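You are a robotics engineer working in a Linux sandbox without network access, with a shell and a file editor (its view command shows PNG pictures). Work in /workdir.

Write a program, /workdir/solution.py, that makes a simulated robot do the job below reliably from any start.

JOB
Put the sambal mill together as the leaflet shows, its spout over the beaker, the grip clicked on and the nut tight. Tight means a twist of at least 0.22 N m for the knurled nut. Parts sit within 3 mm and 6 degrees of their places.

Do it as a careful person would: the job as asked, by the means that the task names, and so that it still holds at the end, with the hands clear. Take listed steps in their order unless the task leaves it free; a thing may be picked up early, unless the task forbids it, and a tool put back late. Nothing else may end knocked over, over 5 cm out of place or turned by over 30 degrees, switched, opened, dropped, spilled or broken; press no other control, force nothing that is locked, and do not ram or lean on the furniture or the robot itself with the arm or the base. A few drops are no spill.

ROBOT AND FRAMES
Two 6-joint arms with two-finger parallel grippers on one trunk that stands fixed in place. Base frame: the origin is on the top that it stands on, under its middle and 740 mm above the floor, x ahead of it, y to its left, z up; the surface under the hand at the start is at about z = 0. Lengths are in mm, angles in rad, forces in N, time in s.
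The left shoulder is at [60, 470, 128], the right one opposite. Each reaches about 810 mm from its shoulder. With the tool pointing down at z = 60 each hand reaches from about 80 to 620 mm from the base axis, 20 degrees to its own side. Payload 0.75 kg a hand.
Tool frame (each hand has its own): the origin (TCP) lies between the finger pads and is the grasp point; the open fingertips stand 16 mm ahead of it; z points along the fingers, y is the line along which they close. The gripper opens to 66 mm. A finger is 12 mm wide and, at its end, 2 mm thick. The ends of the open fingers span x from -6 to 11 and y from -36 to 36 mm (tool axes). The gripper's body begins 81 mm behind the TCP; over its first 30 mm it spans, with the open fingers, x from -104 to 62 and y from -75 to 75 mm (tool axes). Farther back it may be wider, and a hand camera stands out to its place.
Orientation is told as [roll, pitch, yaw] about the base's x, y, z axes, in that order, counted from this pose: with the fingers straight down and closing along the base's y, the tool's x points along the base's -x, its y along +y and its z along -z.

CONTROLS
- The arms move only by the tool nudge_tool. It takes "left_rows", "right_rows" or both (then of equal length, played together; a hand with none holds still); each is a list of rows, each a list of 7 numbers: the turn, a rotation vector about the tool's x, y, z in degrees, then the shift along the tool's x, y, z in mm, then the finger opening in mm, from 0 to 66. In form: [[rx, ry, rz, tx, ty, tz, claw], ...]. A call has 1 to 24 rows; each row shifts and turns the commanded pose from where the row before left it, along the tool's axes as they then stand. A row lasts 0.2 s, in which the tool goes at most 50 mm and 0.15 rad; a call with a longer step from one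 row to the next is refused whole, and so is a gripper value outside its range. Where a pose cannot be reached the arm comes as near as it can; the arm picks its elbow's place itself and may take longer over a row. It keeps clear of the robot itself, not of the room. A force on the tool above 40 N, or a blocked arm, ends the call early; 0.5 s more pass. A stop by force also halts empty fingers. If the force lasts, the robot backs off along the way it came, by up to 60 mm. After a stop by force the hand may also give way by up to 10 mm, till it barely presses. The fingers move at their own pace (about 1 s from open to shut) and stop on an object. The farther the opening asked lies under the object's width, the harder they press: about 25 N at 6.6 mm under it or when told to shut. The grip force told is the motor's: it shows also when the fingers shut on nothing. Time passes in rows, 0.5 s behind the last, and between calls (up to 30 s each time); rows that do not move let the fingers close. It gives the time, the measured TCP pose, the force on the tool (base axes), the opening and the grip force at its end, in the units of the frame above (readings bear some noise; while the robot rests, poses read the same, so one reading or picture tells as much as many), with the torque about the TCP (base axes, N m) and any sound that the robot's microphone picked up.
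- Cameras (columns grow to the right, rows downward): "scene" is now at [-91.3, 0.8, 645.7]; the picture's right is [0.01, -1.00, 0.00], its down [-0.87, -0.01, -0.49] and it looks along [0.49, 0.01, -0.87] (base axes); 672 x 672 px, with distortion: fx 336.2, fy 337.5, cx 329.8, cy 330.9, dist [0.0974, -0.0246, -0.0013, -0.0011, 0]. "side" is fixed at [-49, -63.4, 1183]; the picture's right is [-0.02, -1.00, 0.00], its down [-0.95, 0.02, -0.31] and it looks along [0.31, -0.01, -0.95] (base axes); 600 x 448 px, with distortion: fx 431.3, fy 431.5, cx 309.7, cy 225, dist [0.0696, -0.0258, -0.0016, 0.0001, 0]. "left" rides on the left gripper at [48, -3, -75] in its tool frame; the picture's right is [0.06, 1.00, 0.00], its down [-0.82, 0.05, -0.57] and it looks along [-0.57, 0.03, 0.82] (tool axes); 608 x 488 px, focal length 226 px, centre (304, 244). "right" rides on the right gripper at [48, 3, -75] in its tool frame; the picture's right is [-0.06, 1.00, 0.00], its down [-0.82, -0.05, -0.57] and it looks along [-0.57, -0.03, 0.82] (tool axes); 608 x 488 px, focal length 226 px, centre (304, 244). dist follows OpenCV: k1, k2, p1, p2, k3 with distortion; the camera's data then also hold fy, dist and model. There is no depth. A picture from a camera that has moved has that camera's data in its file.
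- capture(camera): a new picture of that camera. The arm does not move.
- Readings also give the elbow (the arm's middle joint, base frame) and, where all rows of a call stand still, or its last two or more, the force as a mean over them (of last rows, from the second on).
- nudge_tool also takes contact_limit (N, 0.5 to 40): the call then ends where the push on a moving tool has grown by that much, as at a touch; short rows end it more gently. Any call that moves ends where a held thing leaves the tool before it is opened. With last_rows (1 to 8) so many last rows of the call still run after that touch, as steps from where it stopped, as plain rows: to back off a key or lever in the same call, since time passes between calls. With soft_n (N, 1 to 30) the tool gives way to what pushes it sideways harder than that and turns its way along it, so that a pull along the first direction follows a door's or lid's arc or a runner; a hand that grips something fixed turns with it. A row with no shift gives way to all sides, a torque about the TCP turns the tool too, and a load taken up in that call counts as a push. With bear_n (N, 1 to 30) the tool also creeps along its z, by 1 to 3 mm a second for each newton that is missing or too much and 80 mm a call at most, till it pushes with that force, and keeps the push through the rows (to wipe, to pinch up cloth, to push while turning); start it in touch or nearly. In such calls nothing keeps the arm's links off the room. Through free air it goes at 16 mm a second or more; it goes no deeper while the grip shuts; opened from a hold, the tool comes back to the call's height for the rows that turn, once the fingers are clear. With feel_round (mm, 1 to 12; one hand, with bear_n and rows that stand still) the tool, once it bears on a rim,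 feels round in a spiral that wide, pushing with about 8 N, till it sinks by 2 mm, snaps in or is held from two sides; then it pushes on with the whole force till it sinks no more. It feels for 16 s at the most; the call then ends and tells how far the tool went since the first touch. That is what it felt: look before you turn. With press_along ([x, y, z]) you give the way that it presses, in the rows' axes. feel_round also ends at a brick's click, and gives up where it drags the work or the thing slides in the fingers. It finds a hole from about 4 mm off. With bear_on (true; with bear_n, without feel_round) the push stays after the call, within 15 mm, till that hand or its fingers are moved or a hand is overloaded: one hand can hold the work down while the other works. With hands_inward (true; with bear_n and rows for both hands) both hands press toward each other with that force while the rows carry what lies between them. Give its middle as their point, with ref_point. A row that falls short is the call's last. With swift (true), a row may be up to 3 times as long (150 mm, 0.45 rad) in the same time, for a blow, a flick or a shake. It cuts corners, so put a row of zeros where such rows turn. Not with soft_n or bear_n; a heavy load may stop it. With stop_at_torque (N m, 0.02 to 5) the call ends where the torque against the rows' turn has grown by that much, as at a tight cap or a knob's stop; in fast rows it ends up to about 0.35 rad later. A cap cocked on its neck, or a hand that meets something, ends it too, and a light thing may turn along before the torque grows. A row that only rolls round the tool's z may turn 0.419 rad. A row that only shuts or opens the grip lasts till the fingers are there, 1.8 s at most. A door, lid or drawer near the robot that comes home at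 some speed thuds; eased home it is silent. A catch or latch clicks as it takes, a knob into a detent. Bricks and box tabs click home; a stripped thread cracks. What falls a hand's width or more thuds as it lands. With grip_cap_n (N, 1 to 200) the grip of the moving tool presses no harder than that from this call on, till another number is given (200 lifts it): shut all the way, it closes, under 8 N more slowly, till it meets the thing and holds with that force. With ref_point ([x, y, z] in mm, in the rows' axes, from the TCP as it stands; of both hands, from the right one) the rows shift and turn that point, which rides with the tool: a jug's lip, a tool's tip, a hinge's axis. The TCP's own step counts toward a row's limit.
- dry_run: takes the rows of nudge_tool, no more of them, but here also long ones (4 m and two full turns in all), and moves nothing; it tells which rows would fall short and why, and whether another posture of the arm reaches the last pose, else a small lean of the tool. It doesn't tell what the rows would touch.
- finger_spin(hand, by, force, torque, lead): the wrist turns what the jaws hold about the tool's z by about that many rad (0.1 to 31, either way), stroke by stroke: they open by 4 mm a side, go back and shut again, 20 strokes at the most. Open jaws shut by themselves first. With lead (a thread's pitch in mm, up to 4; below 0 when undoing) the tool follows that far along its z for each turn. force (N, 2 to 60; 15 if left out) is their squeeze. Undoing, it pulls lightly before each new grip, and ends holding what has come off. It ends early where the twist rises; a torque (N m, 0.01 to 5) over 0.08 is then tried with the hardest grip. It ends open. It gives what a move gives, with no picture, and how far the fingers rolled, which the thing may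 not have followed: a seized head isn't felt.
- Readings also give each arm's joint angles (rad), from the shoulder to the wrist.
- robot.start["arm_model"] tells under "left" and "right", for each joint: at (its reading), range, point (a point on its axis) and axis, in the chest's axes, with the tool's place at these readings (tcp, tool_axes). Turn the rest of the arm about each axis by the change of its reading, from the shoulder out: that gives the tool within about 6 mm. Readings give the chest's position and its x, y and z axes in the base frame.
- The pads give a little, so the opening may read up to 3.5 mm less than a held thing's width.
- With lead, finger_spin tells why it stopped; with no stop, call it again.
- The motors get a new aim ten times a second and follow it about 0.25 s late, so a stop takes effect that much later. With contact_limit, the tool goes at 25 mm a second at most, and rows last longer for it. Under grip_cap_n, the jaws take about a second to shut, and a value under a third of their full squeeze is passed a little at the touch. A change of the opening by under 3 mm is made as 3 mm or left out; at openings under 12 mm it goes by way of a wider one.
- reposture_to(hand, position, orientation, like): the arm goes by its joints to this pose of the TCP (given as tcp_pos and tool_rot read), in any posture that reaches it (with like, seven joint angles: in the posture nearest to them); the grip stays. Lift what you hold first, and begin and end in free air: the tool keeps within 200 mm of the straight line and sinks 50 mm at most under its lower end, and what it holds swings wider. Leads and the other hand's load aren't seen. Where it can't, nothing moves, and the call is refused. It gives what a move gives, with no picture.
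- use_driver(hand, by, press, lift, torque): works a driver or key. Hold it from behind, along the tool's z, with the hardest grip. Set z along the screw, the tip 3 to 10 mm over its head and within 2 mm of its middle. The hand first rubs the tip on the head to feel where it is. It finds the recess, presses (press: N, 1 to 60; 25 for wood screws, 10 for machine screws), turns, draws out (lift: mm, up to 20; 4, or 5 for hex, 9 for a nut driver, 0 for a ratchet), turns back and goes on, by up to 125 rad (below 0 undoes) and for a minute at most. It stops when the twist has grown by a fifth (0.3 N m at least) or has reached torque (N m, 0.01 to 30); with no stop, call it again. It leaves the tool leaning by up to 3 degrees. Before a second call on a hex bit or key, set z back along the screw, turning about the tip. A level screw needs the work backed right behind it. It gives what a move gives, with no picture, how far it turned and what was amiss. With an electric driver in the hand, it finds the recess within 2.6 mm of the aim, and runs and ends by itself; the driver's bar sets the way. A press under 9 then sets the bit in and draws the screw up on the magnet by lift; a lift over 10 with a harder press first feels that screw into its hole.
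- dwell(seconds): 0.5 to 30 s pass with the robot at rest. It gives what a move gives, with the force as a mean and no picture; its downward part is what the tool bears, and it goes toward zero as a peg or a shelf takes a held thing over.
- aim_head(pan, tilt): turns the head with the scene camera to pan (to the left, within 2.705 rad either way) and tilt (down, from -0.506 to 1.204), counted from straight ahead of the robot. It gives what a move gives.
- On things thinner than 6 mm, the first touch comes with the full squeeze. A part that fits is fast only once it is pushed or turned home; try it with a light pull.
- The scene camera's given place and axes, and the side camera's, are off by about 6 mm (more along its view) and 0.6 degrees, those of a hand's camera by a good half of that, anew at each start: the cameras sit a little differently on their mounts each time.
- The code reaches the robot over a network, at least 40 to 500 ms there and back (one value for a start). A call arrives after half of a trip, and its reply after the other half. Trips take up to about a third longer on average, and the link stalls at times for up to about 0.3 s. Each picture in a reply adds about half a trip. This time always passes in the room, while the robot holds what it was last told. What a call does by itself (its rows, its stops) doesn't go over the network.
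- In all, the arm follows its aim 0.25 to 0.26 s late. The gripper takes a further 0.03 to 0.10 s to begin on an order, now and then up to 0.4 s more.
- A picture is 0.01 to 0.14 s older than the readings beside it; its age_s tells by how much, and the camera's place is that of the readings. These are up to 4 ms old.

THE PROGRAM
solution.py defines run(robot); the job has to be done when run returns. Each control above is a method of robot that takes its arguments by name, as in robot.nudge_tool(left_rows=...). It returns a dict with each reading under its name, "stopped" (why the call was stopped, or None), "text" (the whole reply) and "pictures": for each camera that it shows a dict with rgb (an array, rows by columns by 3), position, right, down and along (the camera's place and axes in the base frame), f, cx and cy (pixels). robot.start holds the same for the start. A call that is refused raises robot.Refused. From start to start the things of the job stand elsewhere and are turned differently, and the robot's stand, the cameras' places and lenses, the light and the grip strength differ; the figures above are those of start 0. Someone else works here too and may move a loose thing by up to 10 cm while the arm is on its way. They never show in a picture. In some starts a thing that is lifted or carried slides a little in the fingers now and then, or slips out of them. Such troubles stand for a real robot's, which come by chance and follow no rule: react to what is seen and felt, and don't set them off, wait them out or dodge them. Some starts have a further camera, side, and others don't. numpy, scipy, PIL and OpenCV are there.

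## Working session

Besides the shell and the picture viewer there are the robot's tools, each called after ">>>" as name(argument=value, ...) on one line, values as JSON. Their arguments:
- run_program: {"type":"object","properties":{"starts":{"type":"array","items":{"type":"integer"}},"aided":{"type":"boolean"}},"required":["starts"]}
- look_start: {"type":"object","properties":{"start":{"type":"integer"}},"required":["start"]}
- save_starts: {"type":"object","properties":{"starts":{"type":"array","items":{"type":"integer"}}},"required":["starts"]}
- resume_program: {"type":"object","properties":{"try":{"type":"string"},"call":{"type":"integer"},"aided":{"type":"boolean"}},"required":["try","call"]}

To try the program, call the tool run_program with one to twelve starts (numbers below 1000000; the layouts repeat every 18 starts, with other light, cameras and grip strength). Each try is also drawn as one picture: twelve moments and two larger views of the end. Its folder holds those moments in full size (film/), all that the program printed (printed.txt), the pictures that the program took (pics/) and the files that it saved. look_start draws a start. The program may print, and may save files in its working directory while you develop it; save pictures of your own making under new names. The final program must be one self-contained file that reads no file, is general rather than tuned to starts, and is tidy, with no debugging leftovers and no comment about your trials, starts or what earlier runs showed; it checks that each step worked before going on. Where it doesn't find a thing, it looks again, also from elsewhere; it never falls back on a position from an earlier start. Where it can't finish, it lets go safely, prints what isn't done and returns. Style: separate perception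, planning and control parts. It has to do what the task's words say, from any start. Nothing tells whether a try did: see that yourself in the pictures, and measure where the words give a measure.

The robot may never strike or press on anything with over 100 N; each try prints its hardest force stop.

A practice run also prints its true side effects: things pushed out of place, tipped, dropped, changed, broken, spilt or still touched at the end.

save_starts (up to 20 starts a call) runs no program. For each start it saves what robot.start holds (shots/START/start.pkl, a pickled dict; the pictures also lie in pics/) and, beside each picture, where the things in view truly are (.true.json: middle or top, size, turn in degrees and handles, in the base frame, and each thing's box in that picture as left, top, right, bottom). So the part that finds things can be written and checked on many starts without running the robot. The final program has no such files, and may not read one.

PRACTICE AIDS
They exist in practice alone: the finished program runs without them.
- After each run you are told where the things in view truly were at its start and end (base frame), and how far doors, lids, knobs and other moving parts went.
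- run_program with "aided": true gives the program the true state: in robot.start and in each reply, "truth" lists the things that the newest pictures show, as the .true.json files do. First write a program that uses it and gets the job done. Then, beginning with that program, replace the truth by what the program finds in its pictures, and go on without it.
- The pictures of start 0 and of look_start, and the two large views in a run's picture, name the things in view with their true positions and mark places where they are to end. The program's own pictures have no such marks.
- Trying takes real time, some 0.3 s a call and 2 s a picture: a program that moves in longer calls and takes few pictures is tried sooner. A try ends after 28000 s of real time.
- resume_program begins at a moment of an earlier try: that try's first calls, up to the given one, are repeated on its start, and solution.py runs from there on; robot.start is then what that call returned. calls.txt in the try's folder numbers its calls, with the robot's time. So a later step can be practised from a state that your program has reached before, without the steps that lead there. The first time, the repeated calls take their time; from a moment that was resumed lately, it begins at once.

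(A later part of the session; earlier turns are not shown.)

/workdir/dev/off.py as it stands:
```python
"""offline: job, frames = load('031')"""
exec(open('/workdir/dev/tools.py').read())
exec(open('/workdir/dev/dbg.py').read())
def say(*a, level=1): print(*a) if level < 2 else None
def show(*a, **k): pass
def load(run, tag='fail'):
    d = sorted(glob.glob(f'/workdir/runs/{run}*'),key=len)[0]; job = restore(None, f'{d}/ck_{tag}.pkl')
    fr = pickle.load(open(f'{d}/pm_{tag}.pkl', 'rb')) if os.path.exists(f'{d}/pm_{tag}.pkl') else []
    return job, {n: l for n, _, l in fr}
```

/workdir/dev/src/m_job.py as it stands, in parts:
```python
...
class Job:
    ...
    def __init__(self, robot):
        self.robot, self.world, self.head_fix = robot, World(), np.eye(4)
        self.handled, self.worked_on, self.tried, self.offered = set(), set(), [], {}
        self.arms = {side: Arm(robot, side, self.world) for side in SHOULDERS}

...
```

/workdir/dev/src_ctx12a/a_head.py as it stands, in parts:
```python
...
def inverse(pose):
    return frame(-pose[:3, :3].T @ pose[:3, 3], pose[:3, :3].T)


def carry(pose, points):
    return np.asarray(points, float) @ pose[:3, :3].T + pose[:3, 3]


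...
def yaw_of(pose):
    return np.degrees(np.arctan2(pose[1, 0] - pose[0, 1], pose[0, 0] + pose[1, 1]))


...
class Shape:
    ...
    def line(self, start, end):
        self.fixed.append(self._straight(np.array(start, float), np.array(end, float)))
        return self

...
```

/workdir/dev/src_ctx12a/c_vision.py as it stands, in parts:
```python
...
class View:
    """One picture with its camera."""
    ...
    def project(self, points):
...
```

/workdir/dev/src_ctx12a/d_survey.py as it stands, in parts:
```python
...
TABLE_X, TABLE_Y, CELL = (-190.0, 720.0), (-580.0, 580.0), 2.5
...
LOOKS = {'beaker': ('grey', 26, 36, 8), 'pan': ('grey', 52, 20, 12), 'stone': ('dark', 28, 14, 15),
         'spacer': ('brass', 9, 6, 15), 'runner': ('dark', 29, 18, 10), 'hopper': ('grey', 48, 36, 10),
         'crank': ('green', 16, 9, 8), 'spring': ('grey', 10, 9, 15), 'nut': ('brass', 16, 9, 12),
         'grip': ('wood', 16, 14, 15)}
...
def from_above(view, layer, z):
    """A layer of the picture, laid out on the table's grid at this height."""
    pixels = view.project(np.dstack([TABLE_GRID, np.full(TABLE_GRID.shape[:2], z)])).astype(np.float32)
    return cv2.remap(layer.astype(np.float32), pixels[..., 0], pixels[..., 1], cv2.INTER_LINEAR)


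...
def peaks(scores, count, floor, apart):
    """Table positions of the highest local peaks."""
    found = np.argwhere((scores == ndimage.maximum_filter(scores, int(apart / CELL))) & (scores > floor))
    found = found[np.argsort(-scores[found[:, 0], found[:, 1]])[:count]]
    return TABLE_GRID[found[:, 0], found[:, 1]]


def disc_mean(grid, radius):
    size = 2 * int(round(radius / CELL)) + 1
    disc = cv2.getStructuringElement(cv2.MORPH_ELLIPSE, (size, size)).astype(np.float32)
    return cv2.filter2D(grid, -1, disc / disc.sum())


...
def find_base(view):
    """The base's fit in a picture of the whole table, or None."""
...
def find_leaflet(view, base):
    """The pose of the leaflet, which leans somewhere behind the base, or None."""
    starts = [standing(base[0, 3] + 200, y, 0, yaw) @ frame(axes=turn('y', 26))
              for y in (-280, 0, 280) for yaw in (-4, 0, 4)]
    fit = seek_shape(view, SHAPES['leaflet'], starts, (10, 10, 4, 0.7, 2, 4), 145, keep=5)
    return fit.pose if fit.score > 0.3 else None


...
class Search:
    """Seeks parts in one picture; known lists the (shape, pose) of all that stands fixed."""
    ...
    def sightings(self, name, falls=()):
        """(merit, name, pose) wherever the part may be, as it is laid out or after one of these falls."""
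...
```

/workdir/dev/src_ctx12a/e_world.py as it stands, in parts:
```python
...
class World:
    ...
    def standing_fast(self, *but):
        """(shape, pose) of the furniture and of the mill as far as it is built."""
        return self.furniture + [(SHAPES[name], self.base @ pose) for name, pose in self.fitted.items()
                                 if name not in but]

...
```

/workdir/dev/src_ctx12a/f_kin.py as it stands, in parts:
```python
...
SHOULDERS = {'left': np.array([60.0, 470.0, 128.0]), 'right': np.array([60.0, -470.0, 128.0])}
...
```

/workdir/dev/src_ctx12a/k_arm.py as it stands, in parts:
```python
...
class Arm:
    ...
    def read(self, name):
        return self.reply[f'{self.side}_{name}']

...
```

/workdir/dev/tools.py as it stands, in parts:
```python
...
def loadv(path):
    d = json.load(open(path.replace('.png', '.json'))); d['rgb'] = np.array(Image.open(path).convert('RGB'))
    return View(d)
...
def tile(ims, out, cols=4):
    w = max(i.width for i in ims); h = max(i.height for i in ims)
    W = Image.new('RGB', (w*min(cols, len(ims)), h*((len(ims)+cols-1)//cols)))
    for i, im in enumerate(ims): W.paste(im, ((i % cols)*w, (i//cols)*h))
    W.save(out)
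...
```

```bash
cd /workdir/dev; cat > z1.py <<'E'
exec(open('off.py').read())
PARTS=['steel beaker','spouted catch pan','grooved bed stone','brass spacer','runner stone','mill hopper','crank arm','pressure spring','knurled nut','wooden crank grip']
allp=[];allm=[]
for k in range(18):
    t=json.load(open(glob.glob(f'/workdir/shots/{k}/pics/*scene.true.json')[0]))
    st=pickle.load(open(f'/workdir/shots/{k}/start.pkl','rb')); v=View(st['pictures']['scene'])
    b=find_base(v).pose; lf=find_leaflet(v,b)
    P=np.array([x['centre'][:2] for x in t if x['name'] in PARTS])
    M=carry(inverse(b),np.c_[P,np.zeros(len(P))])[:,:2]
    d=np.min([np.linalg.norm(P-s[:2],axis=1) for s in SHOULDERS.values()],0)
    print(k,b[:2,3].round(),round(yaw_of(b)),'leaf',None if lf is None else (lf[:2,3]-b[:2,3]).round(),'x',P[:,0].min(),P[:,0].max(),'y',P[:,1].min(),P[:,1].max(),'mill',M.min(0).round(),M.max(0).round(),'r',np.linalg.norm(M,axis=1).max().round(),'sh',d.max().round(), [x['name'] for x in t if x['name'] not in PARTS and 'tomato' not in x['name']])
E
python z1.py
```

```text
Traceback (most recent call last):
  File "/workdir/dev/z1.py", line 8, in <module>
    P=np.array([x['centre'][:2] for x in t if x['name'] in PARTS])
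                                              ~^^^^^^^^
TypeError: string indices must be integers, not 'str'
```

```bash
cd /workdir/dev; sed -i "s/^    st=pickle/    t=t if isinstance(t,list) else t['things']\n    st=pickle/" z1.py; python z1.py
```

```text
0 [337.  27.] 0 leaf [ 189. -289.] x 136.0 522.0 y -318.0 362.0 mill [-200. -345.] [185. 334.] r 354.0 sh 599.0 ['leaflet']
1 [279. -24.] 0 leaf [ 191. -246.] x 108.0 423.0 y -380.0 412.0 mill [-171. -356.] [144. 436.] r 437.0 sh 577.0 ['leaflet']
2 [301. -13.] 1 leaf [ 179. -229.] x 63.0 446.0 y -333.0 273.0 mill [-241. -320.] [146. 285.] r 380.0 sh 570.0 ['leaflet', 'enamel plate']
3 [385.  83.] 0 leaf [ 198. -255.] x 163.0 536.0 y -317.0 360.0 mill [-222. -399.] [152. 278.] r 418.0 sh 572.0 []
4 [138.  37.] 0 leaf [ 176. -174.] x -100.0 326.0 y -408.0 301.0 mill [-240. -446.] [188. 264.] r 450.0 sh 499.0 ['leaflet', 'enamel plate']
5 [291.  28.] 0 leaf [ 183. -285.] x 48.0 406.0 y -284.0 423.0 mill [-243. -314.] [117. 395.] r 396.0 sh 452.0 ['leaflet']
6 [343.  36.] 0 leaf [ 176. -300.] x 124.0 489.0 y -354.0 324.0 mill [-218. -391.] [144. 289.] r 410.0 sh 488.0 ['leaflet']
7 [282. -24.] 1 leaf [ 175. -269.] x 54.0 470.0 y -356.0 198.0 mill [-227. -333.] [190. 220.] r 356.0 sh 600.0 ['leaflet', 'enamel plate']
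8 [383. -18.] 0 leaf [ 181. -234.] x 174.0 528.0 y -338.0 325.0 mill [-209. -320.] [145. 344.] r 358.0 sh 642.0 ['leaflet']
9 [179.  20.] -1 leaf [ 100. -330.] x 3.0 373.0 y -331.0 434.0 mill [-178. -352.] [193. 415.] r 436.0 sh 506.0 ['leaflet', 'enamel plate']
10 [392.  87.] 0 leaf None x 167.0 543.0 y -318.0 417.0 mill [-226. -405.] [151. 330.] r 405.0 sh 590.0 ['leaflet']
11 [390. -15.] 0 leaf [ 180. -258.] x 171.0 481.0 y -416.0 320.0 mill [-220. -401.] [ 91. 335.] r 409.0 sh 630.0 ['leaflet']
12 [232.  26.] 0 leaf [ 185. -245.] x 40.0 333.0 y -394.0 348.0 mill [-194. -421.] [100. 321.] r 428.0 sh 462.0 ['leaflet']
13 [338. -24.] 0 leaf [ 191. -249.] x 85.0 505.0 y -400.0 370.0 mill [-253. -376.] [168. 395.] r 401.0 sh 507.0 ['leaflet']
14 [279.  81.] 0 leaf [ 166. -171.] x 111.0 363.0 y -231.0 485.0 mill [-169. -312.] [ 86. 404.] r 413.0 sh 511.0 ['enamel plate', 'paper rice parcel']
15 [294.  81.] 0 leaf [ 153. -265.] x 49.0 394.0 y -186.0 439.0 mill [-245. -268.] [100. 357.] r 365.0 sh 504.0 ['leaflet', 'paper rice parcel']
16 [232.  35.] 0 leaf [ 167. -138.] x 8.0 358.0 y -291.0 346.0 mill [-225. -326.] [126. 311.] r 345.0 sh 533.0 ['leaflet']
17 [390. -40.] 0 leaf [ 130. -255.] x 115.0 538.0 y -341.0 336.0 mill [-277. -303.] [148. 376.] r 394.0 sh 656.0 ['leaflet']
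```

```bash
cd /workdir/dev; cat > z2.py <<'E'
exec(open('off.py').read())
ims=[]
for k in (2,9,10,17,4,14):
    st=pickle.load(open(f'/workdir/shots/{k}/start.pkl','rb')); v=View(st['pictures']['scene'])
    b=find_base(v).pose; lf=find_leaflet(v,b)
    G=np.stack(np.meshgrid(np.arange(600,-450,-2.5),np.arange(750,-750,-2.5),indexing='ij'),-1)
    px=v.project(carry(b,np.dstack([G,np.zeros(G.shape[:2])]))).astype(np.float32)
    im=Image.fromarray(cv2.remap(v.rgb,px[...,0],px[...,1],cv2.INTER_LINEAR)); d=ImageDraw.Draw(im)
    for x in (300,400): d.line((0,(600-x)/2.5,600,(600-x)/2.5),fill=(255,0,0))
    d.ellipse((300-228,240-228,300+228,240+228),outline=(0,0,255)); d.text((2,2),str(k),fill=(255,0,255))
    if lf is not None:
        P=carry(inverse(b)@lf,[(0,-210,0),(0,210,0)]); d.line([tuple(((750-p[1])/2.5,(600-p[0])/2.5)) for p in P],fill=(0,255,0))
    ims.append(im)
tile(ims,'/workdir/v/a.png',2)
E
python z2.py
```

```text
(no output)
```

View /workdir/v/a.png

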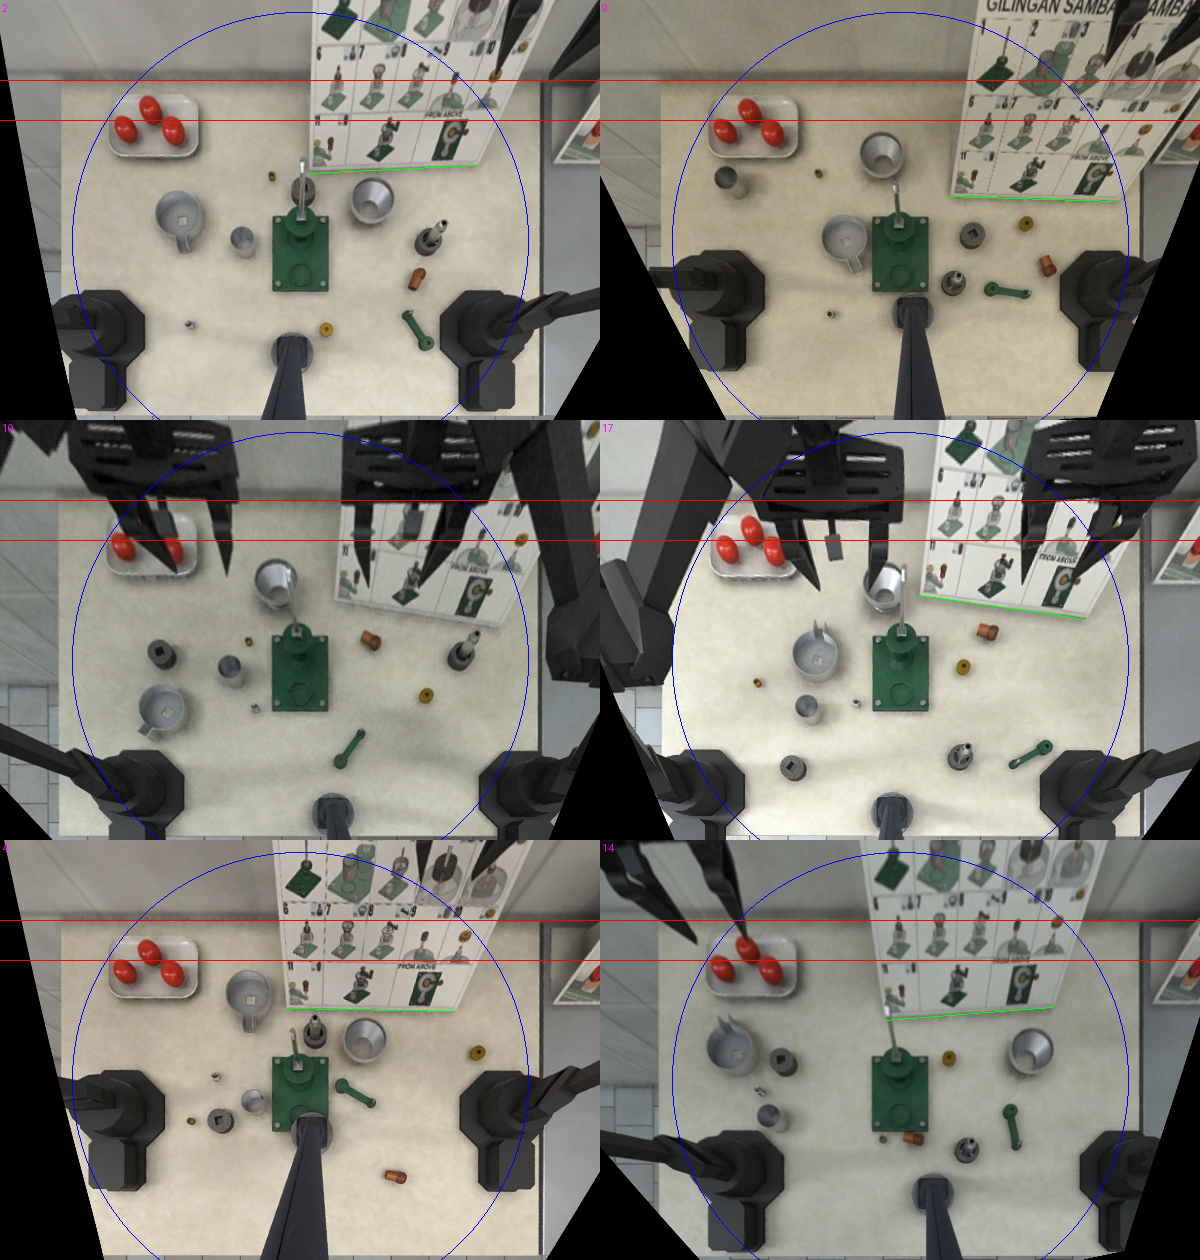

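```bash
cd /workdir/dev; cat > z3.py <<'E'
exec(open('off.py').read())
job,_=load('053_start110','find'); w=job.world
for f in ('035','088'):
    v=loadv(f'/workdir/runs/052_start110/pics/{f}_scene.png'); v.pose=job.head_fix@v.pose
    s=Search(v,w.standing_fast()) if 'base' not in Search.__init__.__code__.co_varnames else Search(v,w.standing_fast(),w.base)
    colour,radius,height,_=LOOKS['stone']
    grid=from_above(v,s.layers[colour],height); around=from_above(v,np.maximum(s.layers[colour],s.layers['any']),height)
    near, wide = 1.1 * radius + 5, 1.5 * radius + 14
    rim = (disc_mean(around, wide) * wide ** 2 - disc_mean(around, near) * near ** 2) / (wide ** 2 - near ** 2)
    sc=disc_mean(grid, radius) - rim
    P=peaks(sc,12,0.05,2*radius); print(f,[(tuple(p.astype(int).tolist()),round(float(sc[int((p[0]-TABLE_X[0])/CELL),int((p[1]-TABLE_Y[0])/CELL)]),2)) for p in P])
    print([(round(m,2),p[:2,3].round()) for m,n,p in s.sightings('stone')])
E
python z3.py; grep -n "Obstacles(\|Search(\|TABLE_X\|TABLE_Y\|TABLE_GRID" src/*.py | cut -c1-170
```

```text
035 [((272, -330), 0.89), ((290, 120), 0.64), ((670, -580), 0.57), ((352, 307), 0.47), ((280, 255), 0.42), ((400, -30), 0.36), ((382, -172), 0.29), ((680, -5), 0.21), ((475, 332), 0.06), ((62, 242), 0.06), ((62, 247), 0.06), ((62, 245), 0.06)]
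[(np.float32(0.7), array([ 278., -335.])), (np.float32(0.65), array([285., 119.])), (np.float32(0.24), array([ 661., -580.])), (np.float32(0.31), array([341., 300.])), (np.float32(0.34), array([279., 252.]))]
088 [((272, -330), 0.89), ((670, -580), 0.57), ((352, 307), 0.46), ((280, 255), 0.42), ((400, -30), 0.36), ((385, -172), 0.29), ((680, -5), 0.2), ((475, 330), 0.06), ((62, 242), 0.06), ((62, 245), 0.06), ((62, 247), 0.06), ((62, 250), 0.06)]
[(np.float32(0.7), array([ 278., -335.])), (np.float32(0.24), array([ 661., -580.])), (np.float32(0.31), array([341., 300.])), (np.float32(0.35), array([277., 250.])), (np.float64(0.6), array([404., -30.]))]
src/d_survey.py:7:TABLE_X, TABLE_Y, CELL = (-190.0, 720.0), (-580.0, 580.0), 2.5
src/d_survey.py:8:TABLE_GRID = np.stack(np.meshgrid(np.arange(*TABLE_X, CELL), np.arange(*TABLE_Y, CELL), indexing='ij'), -1)
src/d_survey.py:32:    pixels = view.project(np.dstack([TABLE_GRID, np.full(TABLE_GRID.shape[:2], z)])).astype(np.float32)
src/d_survey.py:40:    spots = view.project(np.dstack([TABLE_GRID, np.zeros(TABLE_GRID.shape[:2])])[20:-80:3, 40:-40:3].reshape(-1, 3))
src/d_survey.py:69:    return TABLE_GRID[found[:, 0], found[:, 1]]
src/d_survey.py:105:    cells = TABLE_GRID[::4, ::4][(disc_mean(from_above(view, strange, 10), 8) > 0.5)[::4, ::4]]
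src/e_world.py:59:        search, found = Search(view, self.standing_fast() + self.lying_loose(*names)), []
src/e_world.py:79:        search = Search(view, self.things(name, 'base'))
src/m_job.py:47:        return Obstacles(self.world.things(*but), self.world.clutter)
src/m_job.py:436:            later = Obstacles(world.things(*order[:index + 1]) + built, world.clutter)
```

```bash
cd /workdir/dev; grep -n "def viewpoints" -A22 src/h_grasps.py; grep -n "\.gap(" src/*.py | cut -c1-160; grep -n "Obstacles(" *.py | cut -c1-140 | head -20
```

```text
240:def viewpoints(side, target, mount, obstacles, distance, height):
241-    """Joint angles from which the hand's camera looks down at the target, with the fingertips at least that high."""
242-    found, bulk = [], empty_hand(66)
243-    for lean, camera_up in ((0, False), (15, False), (10, True), (30, True), (45, True)):
244-        for bearing in range(0, 360, 20):
245-            axes = hand_axes(bearing, lean, camera_up)
246-            sight = axes @ mount[:3, :3] @ unit((0, -0.25, 1))
247-            pose = frame(target - distance * sight - axes @ mount[:3, 3], axes)
248-            pose[2, 3] = max(pose[2, 3], height + 17)
249-            joints = joints_for(side, pose)
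250-            if joint_room(joints) > 8 and obstacles.gap(side, joints, bulk) > 35:
251-                found.append(joints)
252-    return found
253-
254-
255-def lookout(side, hand, radius, shown, obstacles):
256-    """A pose above a grasp, drawn back or forward till the camera has a good sight of a part of that radius;
257-    shown gives the share of the part that is in sight from a pose."""
258-    above, back = shifted(hand, UP * HOVER), -unit(hand[:3, 0] * (1, 1, 0)) * (radius + 30)
259-    poses = [shifted(above, back * share) for share in (1.0, 0.6, 0.3, 0.0, -0.4, -0.8)]
260-    return max([pose for pose in poses if is_free(side, pose, 66, obstacles, 20)] + [above],
261-               key=lambda pose: min(shown(pose), 0.95))
262-
src/g_clear.py:77:    return joint_room(joints) > 0 and obstacles.gap(side, joints, empty_hand(round(opening))) > margin
src/g_clear.py:91:    ends = [(tool_pose(side, joints), obstacles.gap(side, joints, bulk) - 2) for joints in (start, end)]
src/g_clear.py:97:            if obstacles.gap(side, joints, bulk) < need:
src/h_grasps.py:115:            gap = min(gap, self.obstacles.gap(side, joints, bulk, tips_too=False))
src/h_grasps.py:250:            if joint_room(joints) > 8 and obstacles.gap(side, joints, bulk) > 35:
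src/h_grasps.py:305:                run = run + [bearing] if fine and obstacles.gap(side, b, bulk) > 0 else []
clean_052.py:1900:        return Obstacles(self.world.things(*but), self.world.clutter)
clean_052.py:2278:            later = Obstacles(world.things(*order[:index + 1]) + built, world.clutter)
d1.py:4:obs = Obstacles(ROBOT_BODY); names = ['tipL','tipR','finL','finR','rail','motor','wrist','d405','brack','cam','cbr']
d3.py:5:    obs = Obstacles([(foot, standing(60, 470))])
t_dry.py:4:    obs = Obstacles(ROBOT_BODY); bulk = Bulk(66.0)
```

```bash
cd /workdir/dev; cat src/h_grasps.py
```

```text
# ======================================================================================================
# Planning: how to hold and move each part
# ======================================================================================================

class Grasp(NamedTuple):
    """Width between the pads, opening on the way, fingertip height on the part, the hand's leans (best first),
    the radius of the wall that is pinched (0: across the middle), the bearings that the part allows, how far along
    the part's x it is taken and what speaks against it."""
    width: float
    opening: float
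    height: float
    leans: tuple
    wall: float = 0.0
    bearings: tuple = tuple(range(0, 360, 15))
    along: float = 0.0
    penalty: float = 0.0


class Hold(NamedTuple):
    """The hand's pose in a part's frame, with the width, opening and penalty of that grasp and, if it is one for a
    part that has fallen over, that fall."""
    pose: np.ndarray
    width: float
    opening: float
    penalty: float
    fall: Fall = None

    @property
    def let_go(self):
        return min(self.opening, self.width + 14.0)

    def narrowed(self):
        return self._replace(opening=min(self.opening, self.width + 11.0))


# Grasps without leans only serve to move a part on the table.
GRASPS = {'beaker': [Grasp(52.5, 66, 18, (28, 10, 45)), Grasp(2, 18, 36, (20, 35), 26.4, penalty=2.0)],
          'pan': [Grasp(3, 22, 9, (20, 30, 10, 40), 53.5)],
          'stone': [Grasp(58, 66, 13, (41,))], 'spacer': [Grasp(18, 36, 2.5, (43,))],
          'runner': [Grasp(25, 46, 36, (28, 38)), Grasp(25, 46, 56, (), penalty=0.7)],
          'hopper': [Grasp(3, 20, 37, (20, 30, 40), 49.5)],
          'crank': [Grasp(34, 52, 3, (28, 38), 0, (-30, -15, 0, 15, 30, 150, 165, 180, 195, 210)),
                    Grasp(16, 34, 3, (), 0, (0, 180), 34, 0.5)],
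          'spring': [Grasp(17, 38, 4, (28, 38))], 'nut': [Grasp(NUT_WIDTH, 52, 3, (28, 38))],
          'grip': [Grasp(29.6, 50, 4, (), 0, (0, 180), -11), Grasp(23, 44, 4, (), 0, (0, 180), 12, 0.8),
                   Grasp(48, 66, 4, (), 0, (90, 270), 0, 1.5)]}
ROUGH_STYLES = [(0, False), (20, False), (35, False), (50, False), (20, True), (35, True), (45, True)]
HOVER, FINGERTIPS, PADS = 90.0, np.array([2.75, 0.0, 17.0]), frame((2.75, 0, 12))


def hand_at(spot, bearing, lean, camera_up=True):
    """The hand's pose with the lowest corners of its fingertips on either side of the spot."""
    axes = hand_axes(bearing, lean, camera_up)
    corner = 2.75 + (-5.25 if camera_up else 5.25) * min(lean / 20, 1)
    return frame(spot - axes @ (corner, 0, 17), axes)


def holds_for(name, rough=False):
    """The holds with which a part can be fitted or, if rough, moved on the table."""
    if name == 'grip' and not rough:
        return [Hold(frame(UP * 35, hand_axes(180, lean, True)) @ frame((-2.75, 0, -10)), 29.6, 50, 0.3 * rank)
                for rank, lean in enumerate((50, 60, 70, 80))]
    holds = []
    for grasp in GRASPS[name]:
        styles = ROUGH_STYLES if rough else [(lean, True) for lean in grasp.leans]
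        for (rank, (lean, camera_up)), bearing, wall in product(enumerate(styles), grasp.bearings,
                                                                {grasp.wall, -grasp.wall}):
            spot = turn('z', bearing) @ (0, wall, grasp.height) + (grasp.along, 0, 0)
            poor_view = 0.3 * rank + abs(wrap(bearing, 180)) / 30 * (name == 'crank')
            if name != 'pan' or spot[0] > -0.6 * grasp.wall:
                holds.append(Hold(inverse(at_rest(name)) @ hand_at(spot, bearing, lean, camera_up), grasp.width,
                                  grasp.opening, grasp.penalty + poor_view * (not rough)))
    return holds


def holds_after(name, fall, rough=False):
    """The holds with which a fallen part can be tipped back or, if rough, moved on the table as it lies."""
    rest, swing = at_rest(name, fall), (fall.tilt - fall.end) / 2
    leans = (0, -20, 20, -40, 40) if rough or fall.axis == 'x' else (swing, swing - 7, swing + 7)
    return [Hold(inverse(rest) @ frame(carry(rest, fall.centre), hand_axes(180, lean, camera_up)) @ inverse(PADS),
                 fall.width, min(fall.width + 20, 66), 0.3 * rank + 0.7 * (lean > 20 and not camera_up), fall)
            for (rank, lean), camera_up in product(enumerate(leans), (True, False))]


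class Move(NamedTuple):
    """An arm takes a part with this hold and brings it to the goal pose: its final one, or one on the table."""
    cost: float
    side: str
    hold: Hold
    goal: np.ndarray
    final: bool = True


class Access:
    """Rates how well an arm can go straight down to a hand pose from a given height above it. Poses like those
    that have been tried in vain cost more."""

    def __init__(self, obstacles, rise, least_gap, tried=()):
        self.obstacles, self.least_gap, self.known = obstacles, least_gap, {}
        self.lifts, self.tried = np.linspace(0, rise, 2 + int(rise / 45)), tried

    def rate(self, side, pose, opening):
        """(cost, joint angles at the top), or None."""
        key = side, opening, (pose[:3] * (20, 20, 20, 0.5)).round().astype(int).tobytes()
            self.known[key] = self._rate(side, pose, empty_hand(opening))

    def _rate(self, side, pose, bulk):
        way = [joints_for(side, shifted(pose, UP * lift)) for lift in self.lifts]
        room, gap = min(map(joint_room, way)), FAR_ENOUGH
        if room < 0 or np.abs(np.diff(way, axis=0)).max() > 30:
            return None
        for joints in way:
            gap = min(gap, self.obstacles.gap(side, joints, bulk, tips_too=False))
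            if gap < self.least_gap:
                return None
        repeats = sum(np.linalg.norm(step_between(pose, other) / (25, 25, 25, 16, 16, 16)) < 1 for other in self.tried)
        tightness = 0.7 * max(self.least_gap, 2) * np.exp(-(gap - self.least_gap) / 5)
        return 2.5 * np.exp(-room / 12) + tightness + 1.2 * repeats, way[-1]


def best_move(start, goals, holds, taking, placing):
    """The cheapest move from the start pose to one of the (penalty, goal pose), or None."""
    moves = []
    for side, hold in product(SHOULDERS, holds):
        if joint_room(joints_for(side, start @ hold.pose)) < 0:
            continue
        ends = [(extra, goal, placing.rate(side, goal @ hold.pose, hold.let_go)) for extra, goal in goals]
        ends = [end for end in ends if end[2]]
        begin = taking.rate(side, start @ hold.pose, hold.opening) if ends else None
        moves += [Move(hold.penalty + extra + begin[0] + cost + np.abs(joints - begin[1]).max() / 300, side, hold, goal)
                  for extra, goal, (cost, joints) in (ends if begin else ())]
    return min(moves, key=lambda move: move.cost, default=None)


def free_places(name, rest, obstacles, near, spacing, yaws):
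    """For spots on the table, the nearest first, the poses in which the part can rest so there with room round it."""
    low = cKDTree(obstacles.points[obstacles.points[:, 2] < 120, :2])
    spots = np.array([(x, y) for x in range(60, 481, spacing) for y in range(-325, 326, spacing)], float)
    spots = spots[low.query(spots)[0] > LOOKS[name][1] + 22]
    for spot in spots[np.argsort(np.linalg.norm(spots - near, axis=1))]:
        places = [standing(*spot, 0, yaw) @ rest for yaw in yaws]
        places = [place for place in places if low.query(carry(place, SHAPES[name].cloud[::3])[:, :2])[0].min() > 20]
        if places:
            yield places


def plan_move(name, start, obstacles, tried, goals, rise):
    """The move that brings a part to one of its goals or, where that is awkward, to a handier place on the table."""
    fall = fall_of(name, start)
    holds, rough = (holds_after(name, fall, rough) if fall else holds_for(name, rough) for rough in (False, True))
    for margin in (5.0, 1.0, -2.0):
        moves = moves_for(name, start, goals, holds, rough, Access(obstacles, HOVER, margin, tried),
                          Access(obstacles, rise, margin - 3, tried))
        if moves:
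            return min(moves, key=lambda move: move.cost)
        holds, rough = [hold.narrowed() for hold in holds], [hold.narrowed() for hold in rough]
    raise Trouble(f'neither arm can get at the {name}')


def plan_righting(name, start, obstacles, tried):
    """The move that tips a fallen part back at a free place, or first lays it where that is easier."""
    fall, access = fall_of(name, start), Access(obstacles, HOVER, 2.0)
    spots = free_places(name, tipped(name, fall.axis, fall.end), obstacles, start[:2, 3], 75, range(0, 360, 30))
    places, holds, goals = sum(islice(spots, 16), []), holds_after(name, fall), []
    for side, hold in product(SHOULDERS, holds):
        rated = [(access.rate(side, place @ hold.pose, hold.let_go), place) for place in places]
        rated = [(rating[0] + np.linalg.norm(place[:2, 3] - start[:2, 3]) / 400, place)
                 for rating, place in rated if rating]
        goals += [(0.0, min(rated, key=lambda entry: entry[0])[1])] if rated else []
    if not goals:
        raise Trouble(f'there is no place to set the {name} upright')
    alike = spun(start, range(0, 360, 360 if symmetry(name, start) else 30))
    moves = [(best_move(pose, goals, holds, access, access), pose) for pose in alike]
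    pose = min(moves, key=lambda entry: entry[0].cost if entry[0] else np.inf)[1]
    move, spin = plan_move(name, pose, obstacles, tried, goals, HOVER), inverse(start) @ pose
    hold = move.hold._replace(pose=spin @ move.hold.pose)
    return move._replace(hold=hold, goal=move.goal @ inverse(spin), final=False)


def moves_for(name, start, goals, holds, rough, taking, placing):
    """The direct move, if there is one, and where that is not handy some that take the part elsewhere first."""
    direct = best_move(start, goals, holds, taking, placing)
    if direct and direct.cost < 6:
        return [direct]
    moves = [direct._replace(cost=direct.cost - 2)] if direct else []
    holds = [hold for hold in holds
             if any(placing.rate(side, goal @ hold.pose, hold.let_go) for side in SHOULDERS for _, goal in goals)]
    rough = [hold for hold in rough if any(taking.rate(side, start @ hold.pose, hold.opening) for side in SHOULDERS)]
    any_yaw, halfway = len(goals) > 12 and start[2, 2] > 0.9, (start[:2, 3] + goals[0][1][:2, 3]) / 2
    spots = free_places(name, at_rest(name, fall_of(name, start)), taking.obstacles, halfway, 50, range(0, 360, 30))
    for places in islice(spots, 36 * bool(rough)):
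        onward = [best_move(place, goals, holds, taking, placing) for place in places[:1 if any_yaw else None]]
        onward = [(move.cost, place) for move, place in zip(onward * len(places), places) if move]
        relay = best_move(start, onward, rough, taking, taking) if onward else None
        if relay:
            moves.append(relay._replace(final=False))
            if relay.cost < 3 or len(moves) > 4:
                break
    return moves


def resting_place(side, name, hold, obstacles, near):
    """A pose on the table in which an arm can put down a part that it has taken with this hold."""
    access, choices = Access(obstacles, HOVER, 5.0), []
    for places in free_places(name, at_rest(name, hold.fall), obstacles, near, 25, range(0, 360, 20)):
        rated = [(access.rate(side, place @ hold.pose, hold.let_go), place) for place in places]
        choices += [(rating[0], place) for rating, place in rated if rating]
        if any(cost < 1.5 for cost, _ in choices):
            break
    if not choices:
        raise Trouble(f'there is no place to put the {name} down')
    return min(choices, key=lambda choice: choice[0])[1]


def ways_to_take(name, pose, access):
    """(cost, side, hold) for each way in which an arm can lift a part off the table."""
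    for side, hold in product(SHOULDERS, map(Hold.narrowed, holds_for(name, True))):
        rating = access.rate(side, pose @ hold.pose, hold.opening)
        if rating:
            yield hold.penalty + rating[0], side, hold


def would_be_shut_in(name, pose, now, later):
    """Whether a part can be taken among the obstacles as they are now, but not as they will be later."""
    return not any(ways_to_take(name, pose, Access(later, HOVER, 4.0))) \
        and any(ways_to_take(name, pose, Access(now, HOVER, 4.0)))


def plan_shift(name, start, obstacles, tried):
    """The move that lays a part at a free place close before the arm that takes it."""
    ways = list(ways_to_take(name, start, Access(obstacles, HOVER, 1.0, tried)))
    if not ways:
        raise Trouble(f'neither arm can get at the {name}')
    cost, side, hold = min(ways, key=lambda way: way[0])
    return Move(cost, side, hold, resting_place(side, name, hold, obstacles, SHOULDERS[side][:2] / 2 + (200, 0)), False)


def viewpoints(side, target, mount, obstacles, distance, height):
    """Joint angles from which the hand's camera looks down at the target, with the fingertips at least that high."""
    found, bulk = [], empty_hand(66)
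    for lean, camera_up in ((0, False), (15, False), (10, True), (30, True), (45, True)):
        for bearing in range(0, 360, 20):
            axes = hand_axes(bearing, lean, camera_up)
            sight = axes @ mount[:3, :3] @ unit((0, -0.25, 1))
            pose = frame(target - distance * sight - axes @ mount[:3, 3], axes)
            pose[2, 3] = max(pose[2, 3], height + 17)
            joints = joints_for(side, pose)
            if joint_room(joints) > 8 and obstacles.gap(side, joints, bulk) > 35:
                found.append(joints)
    return found


def lookout(side, hand, radius, shown, obstacles):
    """A pose above a grasp, drawn back or forward till the camera has a good sight of a part of that radius;
    shown gives the share of the part that is in sight from a pose."""
    above, back = shifted(hand, UP * HOVER), -unit(hand[:3, 0] * (1, 1, 0)) * (radius + 30)
    poses = [shifted(above, back * share) for share in (1.0, 0.6, 0.3, 0.0, -0.4, -0.8)]
    return max([pose for pose in poses if is_free(side, pose, 66, obstacles, 20)] + [above],
               key=lambda pose: min(shown(pose), 0.95))


def side_looks(side, view, mount, hand, load, spot, obstacles):
    """Two level shifts of the hand, small and well apart, at which its camera sees the spot past the load."""
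    view, choices = copy(view), []
    rim = spot + np.c_[circle(8, 6), np.zeros(len(circle(8, 6)))]
    for angle in range(0, 360, 20):
        for distance in range(14, 70, 5):
            pose = shifted(hand, turn('z', angle) @ (distance, 0, 0))
            view.pose, back = pose @ mount, inverse(pose @ load.pose)
            hidden = SHAPES[load.name].hides(carry(back, rim), carry(back, view.eye)) | ~view.shows(view.project(rim))
            if not hidden.any() and is_free(side, pose, load.hold.width, obstacles, 8):
                choices.append((joint_room(joints_for(side, pose)), pose[:3, 3] - hand[:3, 3]))
                break
    enough = min(12.0, max([room for room, _ in choices], default=0.0) - 8)
    choices = [shift for room, shift in choices if room > max(enough, 0.0)]
    if not choices:
        raise Trouble(f'the {load.name} hides its place from the camera')
    near = min(choices, key=np.linalg.norm)
    return max(choices, key=lambda shift: np.linalg.norm(shift - near) - 0.9 * np.linalg.norm(shift)), near


class Stroke(NamedTuple):
    """An arm turns the nut clockwise, with the hand at this lean, through these bearings."""
    side: str
    lean: float
    bearings: np.ndarray

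    def poses(self, nut):
        """The hand's poses for a nut whose underside has its middle at that point."""
        return [hand_at(nut + UP * 2.0, bearing, self.lean, False) for bearing in self.bearings]


def plan_stroke(tip, obstacles):
    """The handiest stroke for a nut that starts at the spindle's tip: wide, and with the hand nearly upright."""
    strokes, bulk, bearings = [], empty_hand(NUT_WIDTH + 18), np.arange(540, -180, -7.5)
    for side in SHOULDERS:
        for lean in range(0, 50, 8):
            high, low = ([joints_for(side, pose) for pose in Stroke(side, lean, bearings).poses(tip + UP * lift)]
                         for lift in (10, -25))
            run = []
            for bearing, a, b, before in zip(bearings, high, low, high[:1] + high):
                fine = min(joint_room(a), joint_room(b)) > 5 and np.abs(a - before).max() < 12
                run = run + [bearing] if fine and obstacles.gap(side, b, bulk) > 0 else []
                if 8 < len(run) < 25:
                    strokes.append(Stroke(side, lean, np.array(run)))
    if not strokes:
        raise Trouble('neither arm can turn the nut')
    return max(strokes, key=lambda stroke: 7.5 * len(stroke.bearings) - 2.5 * stroke.lean)


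def plan_press(top, obstacles):
    """The side and the pose in which shut fingers bear on a point from above, in the plane where the arm is stiff."""
    access, choices = Access(obstacles, 45, -1.0), []
    for side, shoulder in SHOULDERS.items():
        bearing = np.degrees(np.arctan2(top[1] - shoulder[1], top[0] - shoulder[0]))
        for lean in range(0, 50, 7):
            pose = hand_at(top, bearing, lean, False)
            rating = access.rate(side, shifted(pose, UP * 5), 0)
            choices += [(rating[0] + lean / 25, side, pose)] if rating else []
    if not choices:
        raise Trouble('neither arm can press on the grip')
    return min(choices, key=lambda choice: choice[0])[1:]
```

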